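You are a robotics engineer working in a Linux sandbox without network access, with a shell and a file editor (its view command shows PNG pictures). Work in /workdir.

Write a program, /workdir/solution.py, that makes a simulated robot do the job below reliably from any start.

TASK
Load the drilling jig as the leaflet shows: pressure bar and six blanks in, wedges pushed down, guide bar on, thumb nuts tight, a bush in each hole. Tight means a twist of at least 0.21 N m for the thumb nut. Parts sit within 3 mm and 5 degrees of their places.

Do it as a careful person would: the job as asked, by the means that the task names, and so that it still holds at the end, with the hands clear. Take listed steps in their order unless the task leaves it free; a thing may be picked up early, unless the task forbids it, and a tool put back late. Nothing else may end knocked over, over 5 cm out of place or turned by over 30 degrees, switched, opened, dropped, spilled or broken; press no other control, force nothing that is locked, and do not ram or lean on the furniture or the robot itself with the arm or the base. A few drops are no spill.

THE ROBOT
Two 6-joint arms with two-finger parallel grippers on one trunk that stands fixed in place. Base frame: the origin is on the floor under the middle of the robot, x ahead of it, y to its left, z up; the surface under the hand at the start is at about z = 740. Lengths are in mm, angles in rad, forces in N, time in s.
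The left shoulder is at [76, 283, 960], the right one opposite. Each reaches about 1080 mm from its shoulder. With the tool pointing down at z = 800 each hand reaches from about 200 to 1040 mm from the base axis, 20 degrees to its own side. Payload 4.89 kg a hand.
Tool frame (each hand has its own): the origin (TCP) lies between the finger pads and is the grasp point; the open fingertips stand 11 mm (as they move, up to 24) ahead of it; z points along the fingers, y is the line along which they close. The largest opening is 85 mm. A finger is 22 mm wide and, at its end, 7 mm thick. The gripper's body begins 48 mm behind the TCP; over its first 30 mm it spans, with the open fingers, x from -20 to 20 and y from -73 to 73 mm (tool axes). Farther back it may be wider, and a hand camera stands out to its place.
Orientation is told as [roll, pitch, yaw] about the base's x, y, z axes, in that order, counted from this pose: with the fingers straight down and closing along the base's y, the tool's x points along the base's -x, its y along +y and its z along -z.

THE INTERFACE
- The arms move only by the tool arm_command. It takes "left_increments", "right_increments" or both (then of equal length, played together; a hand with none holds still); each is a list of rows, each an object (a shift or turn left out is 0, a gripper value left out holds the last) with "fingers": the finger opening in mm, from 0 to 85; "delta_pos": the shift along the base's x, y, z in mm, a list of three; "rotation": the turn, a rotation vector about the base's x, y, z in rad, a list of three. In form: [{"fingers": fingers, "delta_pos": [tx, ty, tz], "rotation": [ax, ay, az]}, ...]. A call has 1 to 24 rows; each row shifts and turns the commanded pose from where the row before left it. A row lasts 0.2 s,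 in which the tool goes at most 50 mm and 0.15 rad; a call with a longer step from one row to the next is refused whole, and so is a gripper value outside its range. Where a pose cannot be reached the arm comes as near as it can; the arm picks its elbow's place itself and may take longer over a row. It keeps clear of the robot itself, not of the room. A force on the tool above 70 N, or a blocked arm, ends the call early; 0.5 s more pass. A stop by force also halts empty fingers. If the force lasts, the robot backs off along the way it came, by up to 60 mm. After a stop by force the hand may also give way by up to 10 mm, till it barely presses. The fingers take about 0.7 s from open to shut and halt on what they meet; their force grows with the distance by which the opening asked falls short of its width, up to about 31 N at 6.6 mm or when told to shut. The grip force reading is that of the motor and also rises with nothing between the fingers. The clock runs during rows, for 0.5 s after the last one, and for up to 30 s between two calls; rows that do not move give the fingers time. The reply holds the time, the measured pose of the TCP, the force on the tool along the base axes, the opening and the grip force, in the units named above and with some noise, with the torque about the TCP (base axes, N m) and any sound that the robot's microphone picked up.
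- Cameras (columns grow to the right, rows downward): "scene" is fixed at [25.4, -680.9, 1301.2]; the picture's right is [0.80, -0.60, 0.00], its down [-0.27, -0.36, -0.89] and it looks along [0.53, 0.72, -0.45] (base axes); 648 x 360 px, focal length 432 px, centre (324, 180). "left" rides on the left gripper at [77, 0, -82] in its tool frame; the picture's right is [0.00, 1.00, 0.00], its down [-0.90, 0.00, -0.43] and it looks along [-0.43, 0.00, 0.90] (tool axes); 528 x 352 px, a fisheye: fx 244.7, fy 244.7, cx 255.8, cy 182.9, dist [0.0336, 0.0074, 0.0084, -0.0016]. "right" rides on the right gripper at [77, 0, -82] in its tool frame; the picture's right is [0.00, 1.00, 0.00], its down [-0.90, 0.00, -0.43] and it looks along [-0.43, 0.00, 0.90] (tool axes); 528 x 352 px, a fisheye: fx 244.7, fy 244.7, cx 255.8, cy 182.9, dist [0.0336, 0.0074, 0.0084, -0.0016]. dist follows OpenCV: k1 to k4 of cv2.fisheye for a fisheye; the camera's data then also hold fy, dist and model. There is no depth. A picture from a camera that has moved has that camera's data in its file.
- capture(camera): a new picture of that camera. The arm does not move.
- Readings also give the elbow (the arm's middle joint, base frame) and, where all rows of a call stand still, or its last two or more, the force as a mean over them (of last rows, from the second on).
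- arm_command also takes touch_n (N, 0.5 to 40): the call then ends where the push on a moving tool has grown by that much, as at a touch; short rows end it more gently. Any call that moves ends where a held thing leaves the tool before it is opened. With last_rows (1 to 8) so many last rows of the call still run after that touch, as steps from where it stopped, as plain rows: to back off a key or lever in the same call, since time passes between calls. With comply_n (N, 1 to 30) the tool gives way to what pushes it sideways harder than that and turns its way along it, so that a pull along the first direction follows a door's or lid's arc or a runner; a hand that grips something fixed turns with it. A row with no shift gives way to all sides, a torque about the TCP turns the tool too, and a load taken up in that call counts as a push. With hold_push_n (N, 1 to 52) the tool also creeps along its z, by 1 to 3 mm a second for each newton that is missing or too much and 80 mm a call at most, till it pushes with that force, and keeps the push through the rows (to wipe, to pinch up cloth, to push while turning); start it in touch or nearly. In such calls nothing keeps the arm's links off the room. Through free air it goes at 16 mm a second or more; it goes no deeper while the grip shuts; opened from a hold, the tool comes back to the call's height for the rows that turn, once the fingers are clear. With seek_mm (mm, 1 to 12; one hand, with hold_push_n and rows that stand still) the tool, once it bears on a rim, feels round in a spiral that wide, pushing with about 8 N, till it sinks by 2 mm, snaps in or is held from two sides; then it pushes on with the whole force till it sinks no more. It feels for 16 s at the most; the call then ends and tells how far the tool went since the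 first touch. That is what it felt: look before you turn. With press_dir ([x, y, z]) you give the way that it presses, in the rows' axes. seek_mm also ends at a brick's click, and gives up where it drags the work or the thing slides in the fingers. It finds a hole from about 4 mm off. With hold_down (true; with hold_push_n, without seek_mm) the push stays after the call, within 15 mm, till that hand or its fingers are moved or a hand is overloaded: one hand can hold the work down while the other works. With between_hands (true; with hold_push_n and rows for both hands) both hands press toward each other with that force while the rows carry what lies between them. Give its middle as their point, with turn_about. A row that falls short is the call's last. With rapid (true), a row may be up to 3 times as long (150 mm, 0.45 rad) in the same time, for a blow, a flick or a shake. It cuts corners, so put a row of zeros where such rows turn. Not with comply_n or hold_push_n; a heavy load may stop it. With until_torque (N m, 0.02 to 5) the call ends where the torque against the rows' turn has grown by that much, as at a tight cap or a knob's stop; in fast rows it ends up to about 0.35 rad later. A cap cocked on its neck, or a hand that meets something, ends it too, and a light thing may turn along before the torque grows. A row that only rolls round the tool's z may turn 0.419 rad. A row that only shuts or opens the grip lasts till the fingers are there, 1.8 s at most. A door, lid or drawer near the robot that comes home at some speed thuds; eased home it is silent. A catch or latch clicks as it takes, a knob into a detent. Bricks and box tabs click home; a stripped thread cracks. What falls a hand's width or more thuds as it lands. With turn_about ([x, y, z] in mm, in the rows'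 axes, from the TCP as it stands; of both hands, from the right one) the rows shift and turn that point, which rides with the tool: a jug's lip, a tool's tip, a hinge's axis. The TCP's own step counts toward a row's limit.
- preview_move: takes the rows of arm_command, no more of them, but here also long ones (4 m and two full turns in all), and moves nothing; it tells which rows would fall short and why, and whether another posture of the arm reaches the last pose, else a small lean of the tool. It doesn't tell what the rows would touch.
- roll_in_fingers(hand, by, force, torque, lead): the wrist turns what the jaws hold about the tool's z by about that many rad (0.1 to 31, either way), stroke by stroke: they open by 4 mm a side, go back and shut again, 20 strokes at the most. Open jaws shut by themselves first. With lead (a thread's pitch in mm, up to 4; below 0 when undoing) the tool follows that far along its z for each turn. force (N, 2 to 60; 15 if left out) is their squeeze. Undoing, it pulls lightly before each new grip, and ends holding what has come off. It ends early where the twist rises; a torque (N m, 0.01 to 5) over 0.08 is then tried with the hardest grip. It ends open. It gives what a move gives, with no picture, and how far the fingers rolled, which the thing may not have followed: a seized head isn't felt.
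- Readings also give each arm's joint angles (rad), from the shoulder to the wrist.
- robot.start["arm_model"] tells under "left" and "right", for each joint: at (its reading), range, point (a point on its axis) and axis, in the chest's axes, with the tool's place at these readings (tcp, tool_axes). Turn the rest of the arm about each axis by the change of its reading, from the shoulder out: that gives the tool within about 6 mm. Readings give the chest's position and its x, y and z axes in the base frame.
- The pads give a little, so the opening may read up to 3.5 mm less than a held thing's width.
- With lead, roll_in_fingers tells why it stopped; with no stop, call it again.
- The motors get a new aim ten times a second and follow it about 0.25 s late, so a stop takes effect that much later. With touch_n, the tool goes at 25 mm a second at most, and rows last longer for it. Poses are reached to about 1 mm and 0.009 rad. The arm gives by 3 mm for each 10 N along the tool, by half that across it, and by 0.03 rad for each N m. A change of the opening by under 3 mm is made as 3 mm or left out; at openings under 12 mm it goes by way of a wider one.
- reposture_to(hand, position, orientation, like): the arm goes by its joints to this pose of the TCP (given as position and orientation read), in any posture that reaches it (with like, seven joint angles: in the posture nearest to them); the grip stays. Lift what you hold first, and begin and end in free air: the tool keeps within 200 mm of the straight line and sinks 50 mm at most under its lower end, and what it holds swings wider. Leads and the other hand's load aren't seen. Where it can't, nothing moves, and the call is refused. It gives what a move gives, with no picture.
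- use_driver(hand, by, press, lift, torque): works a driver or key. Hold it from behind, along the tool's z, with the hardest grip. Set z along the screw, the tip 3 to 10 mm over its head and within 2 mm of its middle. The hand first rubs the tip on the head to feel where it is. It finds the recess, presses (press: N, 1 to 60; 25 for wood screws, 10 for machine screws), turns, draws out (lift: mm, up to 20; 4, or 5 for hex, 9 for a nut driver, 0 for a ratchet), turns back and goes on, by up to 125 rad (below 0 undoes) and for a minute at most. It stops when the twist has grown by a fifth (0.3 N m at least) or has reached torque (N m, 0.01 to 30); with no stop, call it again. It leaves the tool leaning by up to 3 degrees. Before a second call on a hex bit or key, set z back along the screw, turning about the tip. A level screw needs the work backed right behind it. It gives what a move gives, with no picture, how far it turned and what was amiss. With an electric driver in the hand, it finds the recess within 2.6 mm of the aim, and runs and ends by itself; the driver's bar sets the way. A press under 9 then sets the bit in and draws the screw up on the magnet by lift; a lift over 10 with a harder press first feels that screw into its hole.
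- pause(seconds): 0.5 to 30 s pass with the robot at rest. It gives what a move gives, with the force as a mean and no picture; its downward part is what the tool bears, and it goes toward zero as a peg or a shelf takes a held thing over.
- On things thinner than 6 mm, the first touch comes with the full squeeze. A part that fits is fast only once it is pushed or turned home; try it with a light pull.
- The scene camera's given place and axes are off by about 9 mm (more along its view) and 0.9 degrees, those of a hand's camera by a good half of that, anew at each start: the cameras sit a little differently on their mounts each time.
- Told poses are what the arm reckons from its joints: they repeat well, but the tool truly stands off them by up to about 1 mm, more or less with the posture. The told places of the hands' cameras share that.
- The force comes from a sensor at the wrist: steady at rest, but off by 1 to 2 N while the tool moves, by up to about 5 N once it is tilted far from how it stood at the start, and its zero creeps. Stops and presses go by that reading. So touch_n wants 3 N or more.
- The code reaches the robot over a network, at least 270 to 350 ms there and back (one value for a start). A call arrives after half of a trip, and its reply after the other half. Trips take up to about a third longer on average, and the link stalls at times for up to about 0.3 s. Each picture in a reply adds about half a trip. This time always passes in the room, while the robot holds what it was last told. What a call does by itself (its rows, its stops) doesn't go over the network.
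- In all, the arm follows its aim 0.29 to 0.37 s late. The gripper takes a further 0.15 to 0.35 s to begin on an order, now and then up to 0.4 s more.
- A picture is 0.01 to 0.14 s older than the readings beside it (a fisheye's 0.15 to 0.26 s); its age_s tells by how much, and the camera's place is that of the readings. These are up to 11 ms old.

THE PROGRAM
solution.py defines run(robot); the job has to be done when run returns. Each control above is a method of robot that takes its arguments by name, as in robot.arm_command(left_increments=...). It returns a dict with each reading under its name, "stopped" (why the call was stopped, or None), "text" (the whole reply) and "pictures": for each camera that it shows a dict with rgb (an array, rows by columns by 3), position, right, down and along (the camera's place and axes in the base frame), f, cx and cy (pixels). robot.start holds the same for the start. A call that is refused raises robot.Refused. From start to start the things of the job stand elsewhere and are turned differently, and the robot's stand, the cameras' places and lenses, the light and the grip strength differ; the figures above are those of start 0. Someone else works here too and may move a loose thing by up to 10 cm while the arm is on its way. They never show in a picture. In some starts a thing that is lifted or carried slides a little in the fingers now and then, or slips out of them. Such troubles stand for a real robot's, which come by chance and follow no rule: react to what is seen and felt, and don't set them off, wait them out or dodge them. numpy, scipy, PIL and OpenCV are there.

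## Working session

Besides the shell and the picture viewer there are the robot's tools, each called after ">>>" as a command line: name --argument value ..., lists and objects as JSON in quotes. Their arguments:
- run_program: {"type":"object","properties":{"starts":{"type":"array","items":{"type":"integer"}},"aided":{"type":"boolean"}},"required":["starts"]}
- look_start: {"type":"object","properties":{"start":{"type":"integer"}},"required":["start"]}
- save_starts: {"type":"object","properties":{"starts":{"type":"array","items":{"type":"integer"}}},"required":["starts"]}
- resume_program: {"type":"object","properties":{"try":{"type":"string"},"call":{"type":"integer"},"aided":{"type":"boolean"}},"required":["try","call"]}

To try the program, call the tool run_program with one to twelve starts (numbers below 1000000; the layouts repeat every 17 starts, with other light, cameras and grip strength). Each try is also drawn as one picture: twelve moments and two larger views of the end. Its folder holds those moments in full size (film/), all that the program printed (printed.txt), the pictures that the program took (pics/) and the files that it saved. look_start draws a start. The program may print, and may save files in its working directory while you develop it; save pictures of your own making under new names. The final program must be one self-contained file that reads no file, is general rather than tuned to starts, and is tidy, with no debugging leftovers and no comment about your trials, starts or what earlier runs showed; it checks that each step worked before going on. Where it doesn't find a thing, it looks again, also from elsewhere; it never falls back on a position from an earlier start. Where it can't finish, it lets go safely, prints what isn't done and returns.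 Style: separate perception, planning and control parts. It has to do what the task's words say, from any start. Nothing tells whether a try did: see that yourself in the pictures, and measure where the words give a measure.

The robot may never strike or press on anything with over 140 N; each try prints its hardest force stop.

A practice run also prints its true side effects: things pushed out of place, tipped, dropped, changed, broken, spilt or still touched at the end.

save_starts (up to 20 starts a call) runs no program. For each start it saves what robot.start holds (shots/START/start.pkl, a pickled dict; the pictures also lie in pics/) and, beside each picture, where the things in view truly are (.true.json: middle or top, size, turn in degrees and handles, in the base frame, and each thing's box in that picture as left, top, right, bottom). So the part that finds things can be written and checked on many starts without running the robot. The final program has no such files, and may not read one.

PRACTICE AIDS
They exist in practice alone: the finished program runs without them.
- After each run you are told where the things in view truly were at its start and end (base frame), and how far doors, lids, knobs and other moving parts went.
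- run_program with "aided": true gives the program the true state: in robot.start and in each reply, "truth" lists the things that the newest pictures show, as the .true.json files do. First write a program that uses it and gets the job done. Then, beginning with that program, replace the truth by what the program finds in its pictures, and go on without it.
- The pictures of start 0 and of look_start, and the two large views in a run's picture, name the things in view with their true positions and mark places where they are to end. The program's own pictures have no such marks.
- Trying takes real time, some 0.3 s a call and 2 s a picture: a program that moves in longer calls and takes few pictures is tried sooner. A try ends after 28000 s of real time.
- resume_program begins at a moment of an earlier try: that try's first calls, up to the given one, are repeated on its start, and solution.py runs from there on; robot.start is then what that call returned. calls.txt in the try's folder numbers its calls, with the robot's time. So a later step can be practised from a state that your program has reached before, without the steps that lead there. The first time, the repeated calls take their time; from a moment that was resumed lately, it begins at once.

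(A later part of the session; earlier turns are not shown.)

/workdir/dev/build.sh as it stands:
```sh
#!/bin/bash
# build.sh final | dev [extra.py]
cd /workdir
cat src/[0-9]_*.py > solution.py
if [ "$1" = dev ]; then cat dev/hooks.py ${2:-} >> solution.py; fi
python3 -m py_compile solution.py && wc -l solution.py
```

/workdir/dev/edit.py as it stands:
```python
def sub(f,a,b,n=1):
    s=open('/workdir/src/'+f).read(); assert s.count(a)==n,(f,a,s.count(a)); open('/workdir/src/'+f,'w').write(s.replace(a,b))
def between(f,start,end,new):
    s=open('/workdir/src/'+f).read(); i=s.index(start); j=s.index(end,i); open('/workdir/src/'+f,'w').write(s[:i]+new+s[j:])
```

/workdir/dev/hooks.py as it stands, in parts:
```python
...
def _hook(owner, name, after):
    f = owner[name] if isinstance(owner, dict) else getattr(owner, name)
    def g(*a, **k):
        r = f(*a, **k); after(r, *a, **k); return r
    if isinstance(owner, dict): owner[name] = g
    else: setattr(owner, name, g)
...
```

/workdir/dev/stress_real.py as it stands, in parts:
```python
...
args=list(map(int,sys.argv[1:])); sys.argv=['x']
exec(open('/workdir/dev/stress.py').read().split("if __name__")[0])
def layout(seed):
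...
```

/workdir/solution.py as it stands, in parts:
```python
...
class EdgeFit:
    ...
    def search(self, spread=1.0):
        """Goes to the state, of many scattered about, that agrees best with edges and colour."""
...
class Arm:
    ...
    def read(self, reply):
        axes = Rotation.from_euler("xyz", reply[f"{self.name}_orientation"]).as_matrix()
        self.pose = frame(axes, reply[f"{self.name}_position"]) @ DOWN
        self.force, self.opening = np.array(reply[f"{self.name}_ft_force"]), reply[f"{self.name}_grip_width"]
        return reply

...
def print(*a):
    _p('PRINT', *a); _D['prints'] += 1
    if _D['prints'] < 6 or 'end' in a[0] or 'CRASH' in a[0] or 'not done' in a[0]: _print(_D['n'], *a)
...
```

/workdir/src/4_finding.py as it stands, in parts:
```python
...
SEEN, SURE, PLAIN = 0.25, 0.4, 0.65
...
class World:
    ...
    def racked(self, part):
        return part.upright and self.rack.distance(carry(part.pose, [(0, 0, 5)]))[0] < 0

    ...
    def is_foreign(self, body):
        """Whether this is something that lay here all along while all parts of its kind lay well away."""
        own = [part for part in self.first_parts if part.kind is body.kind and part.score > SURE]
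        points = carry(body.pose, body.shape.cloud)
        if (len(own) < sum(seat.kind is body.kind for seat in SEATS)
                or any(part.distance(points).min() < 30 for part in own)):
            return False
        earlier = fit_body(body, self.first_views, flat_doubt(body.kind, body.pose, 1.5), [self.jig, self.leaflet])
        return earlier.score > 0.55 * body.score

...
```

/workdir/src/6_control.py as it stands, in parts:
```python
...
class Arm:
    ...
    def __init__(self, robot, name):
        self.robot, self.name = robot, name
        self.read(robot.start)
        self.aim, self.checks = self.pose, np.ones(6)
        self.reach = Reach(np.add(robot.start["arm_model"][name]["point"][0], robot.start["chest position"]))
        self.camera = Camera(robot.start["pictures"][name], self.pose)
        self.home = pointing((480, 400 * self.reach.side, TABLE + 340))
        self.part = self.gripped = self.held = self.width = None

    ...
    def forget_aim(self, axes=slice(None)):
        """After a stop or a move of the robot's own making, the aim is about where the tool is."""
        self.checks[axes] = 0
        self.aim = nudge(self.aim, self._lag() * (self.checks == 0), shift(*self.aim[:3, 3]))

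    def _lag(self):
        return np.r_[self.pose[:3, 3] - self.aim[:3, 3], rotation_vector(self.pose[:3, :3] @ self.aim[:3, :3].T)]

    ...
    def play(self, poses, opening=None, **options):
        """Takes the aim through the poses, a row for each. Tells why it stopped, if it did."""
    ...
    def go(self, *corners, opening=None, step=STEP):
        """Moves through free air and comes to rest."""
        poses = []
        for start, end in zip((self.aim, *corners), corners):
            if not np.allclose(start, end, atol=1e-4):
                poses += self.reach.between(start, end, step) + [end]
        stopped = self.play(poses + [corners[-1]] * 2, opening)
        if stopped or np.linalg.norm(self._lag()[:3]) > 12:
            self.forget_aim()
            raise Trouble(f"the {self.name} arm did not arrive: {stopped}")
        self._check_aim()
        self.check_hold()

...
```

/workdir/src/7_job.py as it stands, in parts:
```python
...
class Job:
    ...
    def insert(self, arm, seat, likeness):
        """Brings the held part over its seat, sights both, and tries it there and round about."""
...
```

```bash
cd /workdir; awk '{n=substr($1,2)+0} n>=85 && n<=200' runs/054_start100/log.txt | grep "PLAN\|feel True\|PRINT\|held\|SLIP\|NOT" | cut -c1-170 | head -50; diff <(sed -n '/development hooks/,$p' runs/054_start100/solution.py | tail -n +90) /dev/null | head -20
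```

```text
[90 232s] PLAN blank 17 left seat from [735.7 306.9 806. ] cost 0.0 0.9 0.2 yaw 72>90 slant 0>0 open 37 33
[100 255s]    held blank 0.64 w22.9 F[0.  0.7 0.2] T[-9. -4.  1.]  err[1.2 0.3 0.1] tilt0
[106 271s] PLAN blank -17 left seat from [764.  238.7 806. ] cost 0.0 0.2 0.2 yaw 72>90 slant 0>0 open 37 33
[116 293s]    held blank 0.67 w22.9 F[ 0.6  0.1 -0.3] T[-3.  9.  1.] SLID d[0. 0. 0.] r[0.  2.3 0. ] err[ 0.3 -1.6 -0.7] tilt1
[118 301s]    feel True rest[ 0.2 -0.3 32. ] rot[-0.1 -0.1  0.3] F[0.9 0.  0.4] w22.9
[121 305s]    held blank 0.60 w22.9 F[ 0.2 -0.5 -0.6] T[ 5. -2. -1.]  err[ 0.7 -1.7 -0.7] tilt2
[123 313s]    feel True rest[ 0.6 -0.  32. ] rot[-0.1 -0.2  0.3] F[0.7 0.1 0.6] w22.9
[126 317s]    held blank 0.67 w22.9 F[ 0.6  0.3 -1.1] T[-5.  6. -3.]  err[ 0.8 -2.1 -0.1] tilt2
[128 324s]    feel True rest[-0.2  0.3 32.1] rot[-0.  -0.2 -0.2] F[0.2 0.7 1. ] w22.9
[131 329s]    held blank 0.59 w22.9 F[ 0.7 -0.2 -0.8] T[4. 9. 0.]  err[ 0.1 -1.5 -0.9] tilt2
[133 334s]    feel True rest[ 0.1 -0.2 52.1] rot[-0.  -0.1 -0.2] F[-0.1  0.2 -1.1] w22.9
[136 338s]    held blank 0.60 w22.9 F[ 0.7 -0.4 -1.3] T[ 5.  9. -1.]  err[ 0.3 -2.  -0.6] tilt2
[138 345s]    feel True rest[-0.1 -0.5 31.9] rot[-0.  -0.1 -0.3] F[0.6 0.4 0.7] w22.9
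[141 350s]    held blank 0.61 w22.9 F[ 0.5  0.  -1. ] T[-3.  6.  0.]  err[ 0.8 -1.7 -0.8] tilt2
[143 358s]    feel True rest[-0.2  0.2 31.9] rot[-0.1 -0.1  0.2] F[0.2 0.2 0.3] w22.9
[146 362s]    held blank 0.59 w22.9 F[-0.1  0.  -0.6] T[ 1. -4.  0.]  err[ 0.6 -2.3 -1. ] tilt2
[148 369s]    feel True rest[ 0.2  0.2 31.7] rot[-0.1 -0.2  0.3] F[ 1.  -0.1  0.3] w22.9
[151 374s]    held blank 0.65 w22.9 F[ 0.3 -0.3 -0.1] T[ 4.  1. -1.] SLID d[-0.  0. -0.] r[ 0.  -2.1  0. ] err[ 0.3 -0.3 -0.8] tilt2
[153 381s]    feel True rest[-0.  -0.1 32.5] rot[ 0.3 -0.1  0.1] F[0.  0.6 0.8] w22.9
[156 385s]    held blank 0.69 w22.9 F[ 1.1 -0.1 -0.7] T[-1. 11. -1.]  err[ 0.6 -0.  -0.5] tilt1
[158 391s]    feel True rest[ 0.4 -0.1 52. ] rot[0.2 0.1 0.1] F[-0.1 -0.4  0.1] w22.9
[160 394s] PRINT trouble: the blank does not go in
[164 402s]    held blank 0.56 w22.9 F[ 0.4  0.1 -0.6] T[-3.  4.  0.]  err[ 0.3  0.3 -0.6] tilt1
[166 408s]    feel True rest[0.2 0.6 3.6] rot[ 0. -0.  0.] F[ 0.4 -0.6  0.5] w22.9
[168 412s] PLAN blank -17 left seat from [420. 300. 800.] cost 0.0 0.2 0.2 yaw 90>90 slant 0>0 open 37 33
[177 429s]    held blank 0.70 w22.9 F[ 0.   0.4 -0.6] T[-8.  0.  2.]  err[0.5 0.5 0.1] tilt1
[183 444s] PLAN blank -51 left seat from [644.4 336.7 806. ] cost 0.0 0.9 0.2 yaw 72>90 slant 0>0 open 37 33
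[193 467s]    held blank 0.65 w22.9 F[-0.1  0.5  0.1] T[-7. -2.  2.]  err[ 0.9  0.3 -0.2] tilt0
[199 482s] PLAN blank -85 left seat from [690.1 321.8 806. ] cost 0.0 0.1 0.2 yaw 72>90 slant 0>0 open 37 33
1,14d0
< _hook(Arm, 'read', _read)
< _hook(Job, 'feel_for_stop', lambda r, job, arm, tool: _p('   stop', (r - tool)[:3, 3]))
< def _init(r, job, robot):
<     _D.update(job=job)
<     if _D['resume']: _restore(job, _D['resume']['state']); _D['n'] = _D['resume']['n']
< _hook(Job, '__init__', _init)
< _run = run
< def run(robot):
<     t = _time.process_time(); wrapped = _Robot(robot)
<     start = {**wrapped.start, 'pictures': {k: {**p, 'rgb': None} for k, p in wrapped.start['pictures'].items()}}
<     try: _run(wrapped)
<     except Exception: print('CRASH ' + _traceback.format_exc())
<     print('end; cpu', round(_time.process_time() - t), 'seated', len(_D['job'].world.seated))
<     _pickle.dump(_D['log'], open('log.pkl', 'wb')); _pickle.dump(start, open('start.pkl', 'wb'))
```

```bash
cd /workdir; awk '{n=substr($1,2)+0} n>=105 && n<=205' runs/065_start144/log.txt | grep "PLAN\|feel True\|PRINT\|SLIP\|NOT\|AGAIN" | cut -c1-190 | head -30;  awk '{n=substr($1,2)+0} n>=120 && n<=320' runs/065_start146/log.txt | grep "PLAN\|feel True\|PRINT\|SLIP\|NOT" | cut -c1-170 | tail -22
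```

```text
[111 319s] SLIP blank [ 85.6  -0.5 180.4]
[111 319s] PRINT trouble: the left arm did not arrive: the held thing left the tool
[119 335s] AGAIN blank missing 1 ['0.45[592. 241. 806.] err[ 0.2 -0.7  0. ] tilt0', '0.45[547. 257. 806.] err[ 0.  -0.7  0. ] tilt0', '0.42[611. 294. 806.] err[-0.2 -1.1  0. ] tilt0', '0.35[
[119 335s] PLAN blank 85 left seat from [547.  257.3 806. ] cost 0.0 0.9 0.2 yaw 70>90 slant 0>0 open 37 33
[130 368s]    feel True rest[ 0.1  0.5 32.8] rot[ 0.4 -0.2  0.1] F[0.5 0.5 1.1] w22.9
[135 379s]    feel True rest[-0.1  0.6 44.2] rot[0.1 0.2 0.3] F[0.  1.4 0.2] w22.9
[140 390s]    feel True rest[ 0.8  0.3 43.9] rot[-0.   0.2 -0.2] F[-0.2  0.1  1.7] w22.9
[145 400s]    feel True rest[ 0.2  0.1 43.5] rot[-0.   0.2 -0.3] F[0.5 0.9 0.6] w22.9
[150 410s]    feel True rest[ 0.   0.1 43.6] rot[-0.   0.2 -0.2] F[-0.6  1.2  1. ] w22.9
[155 421s]    feel True rest[ 0.3  0.6 43.2] rot[0.3 0.1 0. ] F[0.8 1.  1.5] w22.9
[160 433s]    feel True rest[ 0.3  0.5 32.1] rot[ 0.4 -0.2  0.1] F[0.4 2.  1.8] w22.9
[165 442s]    feel True rest[ 0.4  0.6 61.8] rot[ 0.3 -0.2  0.2] F[0.8 1.6 1.2] w22.9
[170 453s]    feel True rest[ 0.1  0.4 30.9] rot[ 0.1 -0.1  0.2] F[1.1 0.9 1.8] w22.9
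[175 465s]    feel True rest[-0.3  0.  30.8] rot[0.2 0.3 0.1] F[0.2 0.2 1.6] w22.9
[180 476s]    feel True rest[ 0.3  0.3 37.5] rot[-0.1 -0.3  0.2] F[1.4 0.8 1.6] w22.9
[182 480s] PRINT trouble: the blank does not go in
[188 492s]    feel True rest[ 0.4  0.1 16.4] rot[-0.2 -0.1 -0.1] F[0.7 0.5 2.2] w22.9
[190 496s] PLAN blank 85 right seat from [420. 120. 800.] cost 0.0 0.1 0.1 yaw 90>90 slant 0>0 open 37 33
[199 518s] AGAIN blank missing 0 ['0.45[592. 241. 806.] err[ 0.2 -0.7  0. ] tilt0', '0.42[611. 294. 806.] err[-0.2 -1.1  0. ] tilt0', '0.35[566. 310. 806.] err[-0.2 -1.   0. ] tilt0', '0.41[
[199 518s] PLAN blank 85 left seat from [592.2 241.3 806. ] cost 0.0 0.2 0.2 yaw 70>90 slant 0>0 open 37 33
[137 371s] PLAN blank 85 left seat from [587.5 234.4 806. ] cost 0.0 0.2 0.1 yaw -92>-90 slant 0>0 open 37 33
[149 404s]    feel True rest[0.1 0.2 6.1] rot[ 0.2 -0.1  0.2] F[0.5 0.1 0.5] w22.8
[152 409s] PLAN blank 51 left seat from [492.9 292.8 806. ] cost 0.0 0.9 0.2 yaw 88>90 slant 0>0 open 37 33
[168 448s] PLAN blank 17 left seat from [541.  291.6 806. ] cost 0.0 0.9 0.2 yaw 89>90 slant 0>0 open 37 33
[183 483s] PLAN blank -17 left seat from [589.  290.3 806. ] cost 0.0 1.0 0.2 yaw 88>90 slant 0>0 open 33 33
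[199 521s] PLAN blank -51 left seat from [636.8 289.1 806. ] cost 0.0 0.2 0.2 yaw 88>90 slant 0>0 open 37 33
[227 584s] PLAN blank -85 left seat from [638.9 177.  800. ] cost 2.7 1.8 1.0 yaw 104>-90 slant 52>52 open 37 33
[242 635s]    feel True rest[ 1.3 -1.7 29.4] rot[ 0.2  0.  -0.2] F[-0.6  0.9  3. ] w22.8
[247 648s]    feel True rest[ 0.9 -1.2 29.5] rot[ 0.4 -0.  -0.2] F[-1.1  0.7  3.3] w22.8
[252 660s]    feel True rest[ 0.9 -1.2 29. ] rot[0.2 0.  0.4] F[-0.8  0.8  3.5] w22.8
[257 673s]    feel True rest[ 0.6 -0.9 29.1] rot[0.2 0.  0.4] F[-0.9  0.3  3. ] w22.8
[262 685s]    feel True rest[-0.  -0.5 29.1] rot[ 0.1  0.  -0.3] F[-0.9  0.5  2.7] w22.8
[267 697s]    feel True rest[ 0.7 -0.6 29.1] rot[ 0.2  0.  -0.1] F[-0.9  0.8  3.2] w22.8
[272 710s]    feel True rest[ 0.3 -0.6 28.4] rot[ 0.2  0.  -0.1] F[-0.6  0.5  3.5] w22.8
[277 723s]    feel True rest[-0.5 -0.3 27.3] rot[-0.2 -0.2  0.4] F[-1.3  0.5  2.6] w22.8
[282 735s]    feel True rest[ 0.1  0.2 28.3] rot[-0.  -0.2  0.4] F[-1.1  0.8  3.3] w22.8
[287 748s]    feel True rest[ 0.1 -0.7 28. ] rot[ 0.5  0.4 -0.1] F[-1.1  0.8  2.9] w22.8
[292 759s]    feel True rest[ 0.5 -0.5 48.5] rot[-0.   0.3 -0.3] F[-0.9 -0.1  3.4] w22.8
[294 762s] PRINT trouble: the blank does not go in
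[300 776s]    feel True rest[ 0.6 -0.1  1.6] rot[ 0.1 -0.   0.1] F[-1.   0.4  3. ] w22.8
[302 781s] PLAN blank -85 right seat from [520.  160.  800.1] cost 0.0 0.1 0.2 yaw 90>90 slant 0>0 open 37 33
[311 802s] PLAN blank -85 right seat from [520.5 148.6 800. ] cost 0.0 0.1 0.2 yaw 87>90 slant 0>0 open 37 33
```

```bash
cd /workdir; cat > /tmp/e.py <<'EOF'
import sys; sys.path.insert(0,'/workdir/dev')
from edit import *
sub('4_finding.py','''        own = [part for part in self.first_parts if part.kind is body.kind and part.score > SURE]
''','''        own = [part for part in self.first_parts if part.kind is body.kind and (part.score > SURE or self.racked(part))]
''')
sub('6_control.py','''        self.aim, self.checks = self.pose, np.ones(6)
''','''        self.aim, self.checks, self.caution = self.pose, np.ones(6), {}
''')
sub('6_control.py','''        """Moves through free air and comes to rest."""
''','''        """Moves through free air and comes to rest. Once it has met something unforeseen, it always feels its way."""
''')
sub('6_control.py','''        stopped = self.play(poses + [corners[-1]] * 2, opening)
        if stopped or np.linalg.norm(self._lag()[:3]) > 12:
            self.forget_aim()
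''','''        stopped = self.play(poses + [corners[-1]] * 2, opening, **self.caution)
        if stopped or np.linalg.norm(self._lag()[:3]) > 12:
            self.forget_aim()
            if "left the tool" not in (stopped or ""):
                self.caution = {"touch_n": 15}
''')
EOF
python3 /tmp/e.py; awk 'length>120' src/*.py
cat > /tmp/x.py <<'EOF'
def _wary(r, arm, *a): arm.caution = {"touch_n": 15}
_hook(Arm, '__init__', _wary)
EOF
dev/build.sh dev /tmp/x.py
```

```text
2076 solution.py
```

>>> run_program --starts '[149,150]' --aided true

```text
start 149: the program ran to its end; ended at 2290 s after 436 calls; force stops 0; side effects: none; picture: runs/066_start149/film.png
truly, at the start (base frame, mm): pressure bar middle [465.0, -122.0, 765.0], turned 4.0 degrees; guide bar middle [678.0, -190.0, 748.0], turned 0.0 degrees; slat blank middle [494.0, 307.0, 806.0], turned -76.0 degrees; slat blank middle [541.0, 318.0, 806.0], turned -76.0 degrees; slat blank middle [588.0, 330.0, 806.0], turned -76.0 degrees; slat blank middle [634.0, 341.0, 806.0], turned -76.0 degrees; slat blank middle [601.0, 275.0, 806.0], turned -76.0 degrees; slat blank middle [648.0, 287.0, 806.0], turned -76.0 degrees; clamping wedge middle [508.0, 253.0, 786.0], turned -76.0 degrees; clamping wedge middle [554.0, 264.0, 786.0], turned -76.0 degrees; drill bush middle [935.0, -235.0, 753.0], turned 8.0 degrees; drill bush middle [883.0, -324.0, 753.0], turned 121.0 degrees; drill bush middle [553.0, -68.0, 753.0], turned -169.0 degrees; drill bush middle [537.0, -395.0, 753.0], turned 170.0 degrees; drill bush middle [762.0, -105.0, 753.0], turned -25.0 degrees; drill bush middle [779.0, -34.0, 753.0], turned 0.0 degrees
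truly, at the end (base frame, mm): pressure bar middle [667.0, 20.0, 785.0], turned 90.0 degrees; guide bar middle [689.0, 20.0, 888.0], turned 90.0 degrees; slat blank middle [688.0, -65.0, 820.0], turned -90.0 degrees; slat blank middle [688.0, -31.0, 820.0], turned -90.0 degrees; slat blank middle [688.0, 71.0, 820.0], turned -90.0 degrees; slat blank middle [688.0, 105.0, 820.0], turned -90.0 degrees; slat blank middle [688.0, 37.0, 820.0], turned -90.0 degrees; slat blank middle [688.0, 3.0, 820.0], turned -90.0 degrees; clamping wedge middle [653.0, -32.0, 806.0], turned -90.0 degrees; clamping wedge middle [653.0, 71.0, 806.0], turned -90.0 degrees; drill bush middle [689.0, 71.0, 894.0], turned 46.0 degrees; drill bush middle [689.0, -65.0, 894.0], turned -131.0 degrees; drill bush middle [689.0, 37.0, 894.0], turned -139.0 degrees; drill bush middle [689.0, -31.0, 894.0], turned -130.0 degrees; drill bush middle [689.0, 105.0, 894.0], turned -19.0 degrees; drill bush middle [689.0, 3.0, 894.0], turned -40.0 degrees
436 end; cpu 82 seated 18

start 150: the program ran to its end; ended at 2135 s after 438 calls; force stops 0; side effects: none; picture: runs/066_start150/film.png
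truly, at the start (base frame, mm): pressure bar middle [488.0, 12.0, 765.0], turned 130.0 degrees; guide bar middle [626.0, -246.0, 748.0], turned 4.0 degrees; slat blank middle [415.0, 217.0, 806.0], turned -84.0 degrees; slat blank middle [463.0, 222.0, 806.0], turned -84.0 degrees; slat blank middle [511.0, 227.0, 806.0], turned -84.0 degrees; slat blank middle [559.0, 232.0, 806.0], turned -84.0 degrees; slat blank middle [517.0, 172.0, 806.0], turned -84.0 degrees; slat blank middle [565.0, 177.0, 806.0], turned -84.0 degrees; clamping wedge middle [421.0, 161.0, 786.0], turned -84.0 degrees; clamping wedge middle [469.0, 166.0, 786.0], turned -84.0 degrees; drill bush middle [838.0, -299.0, 753.0], turned -2.0 degrees; drill bush middle [535.0, -136.0, 753.0], turned -3.0 degrees; drill bush middle [547.0, -396.0, 753.0], turned 19.0 degrees; drill bush middle [772.0, -426.0, 753.0], turned -46.0 degrees; drill bush middle [748.0, -111.0, 753.0], turned 92.0 degrees; drill bush middle [409.0, -174.0, 753.0], turned 179.0 degrees
truly, at the end (base frame, mm): pressure bar middle [617.0, -31.0, 785.0], turned 90.0 degrees; guide bar middle [638.0, -31.0, 888.0], turned 90.0 degrees; slat blank middle [638.0, -115.0, 820.0], turned -90.0 degrees; slat blank middle [638.0, -81.0, 820.0], turned -90.0 degrees; slat blank middle [638.0, 21.0, 820.0], turned -90.0 degrees; slat blank middle [638.0, -13.0, 820.0], turned -90.0 degrees; slat blank middle [638.0, 55.0, 820.0], turned -90.0 degrees; slat blank middle [638.0, -47.0, 820.0], turned -90.0 degrees; clamping wedge middle [603.0, 21.0, 806.0], turned -90.0 degrees; clamping wedge middle [603.0, -81.0, 806.0], turned -90.0 degrees; drill bush middle [639.0, -115.0, 894.0], turned -30.0 degrees; drill bush middle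 [639.0, 55.0, 894.0], turned -32.0 degrees; drill bush middle [639.0, -13.0, 894.0], turned 137.0 degrees; drill bush middle [639.0, -82.0, 894.0], turned 43.0 degrees; drill bush middle [638.0, -47.0, 894.0], turned 63.0 degrees; drill bush middle [638.0, 21.0, 894.0], turned -151.0 degrees
308 trouble: the right hand does not hold the bush as it should
438 end; cpu 86 seated 18
```

```bash
cd /workdir; dev/build.sh final; awk 'length>120' solution.py | wc -l; python3 -m pyflakes solution.py 2>&1 | head; python3 - <<'EOF'
import ast,re,collections
s=open('/workdir/solution.py').read(); t=ast.parse(s)
names=collections.Counter(re.findall(r'[A-Za-z_]\w*',s))
defs=set()
for n in ast.walk(t):
    if isinstance(n,(ast.FunctionDef,ast.ClassDef)): defs.add(n.name)
    if isinstance(n,ast.Name) and isinstance(n.ctx,ast.Store): defs.add(n.id)
    if isinstance(n,ast.Attribute) and isinstance(n.ctx,ast.Store): defs.add(n.attr)
    if isinstance(n,ast.arg): defs.add(n.arg)
    if isinstance(n,ast.alias): defs.add(n.asname or n.name)
print('used once:',[d for d in defs if names[d]<2])
print([l for l in s.split('\n') if re.search(r'\bopen\(|truth|pickle|imwrite|print\(',l)])
EOF
cp solution.py final_v2.py; cp -r src src.bak_v2; cat dev/ends.py
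```

```text
1969 solution.py
0
python3.13: No module named pyflakes
used once: ['run']
['                print(f"trouble: {trouble}")', '        print("not done: " + ", ".join(dict.fromkeys(name for name, _ in steps)))']
import sys, glob
from PIL import Image, ImageDraw
import numpy as np
dirs = sorted(sum([glob.glob('runs/'+p+'*') for p in sys.argv[2:]], []))
tiles=[]
for d in dirs:
    f = sorted(glob.glob(d+'/film/*.png'))[-1]
    im = Image.open(f).convert('RGB')
    w,h = im.size
    c = im.crop((int(w*.33),int(h*.15),int(w*.83),int(h*.85))).resize((480,380), Image.LANCZOS)
    ImageDraw.Draw(c).text((4,4), d.split('/')[-1], fill=(255,255,0))
    tiles.append(c)
n=len(tiles); cols=4; rows=(n+cols-1)//cols
S=Image.new('RGB',(cols*480,rows*380))
for i,t in enumerate(tiles): S.paste(t,((i%cols)*480,(i//cols)*380))
S.save(sys.argv[1])
```

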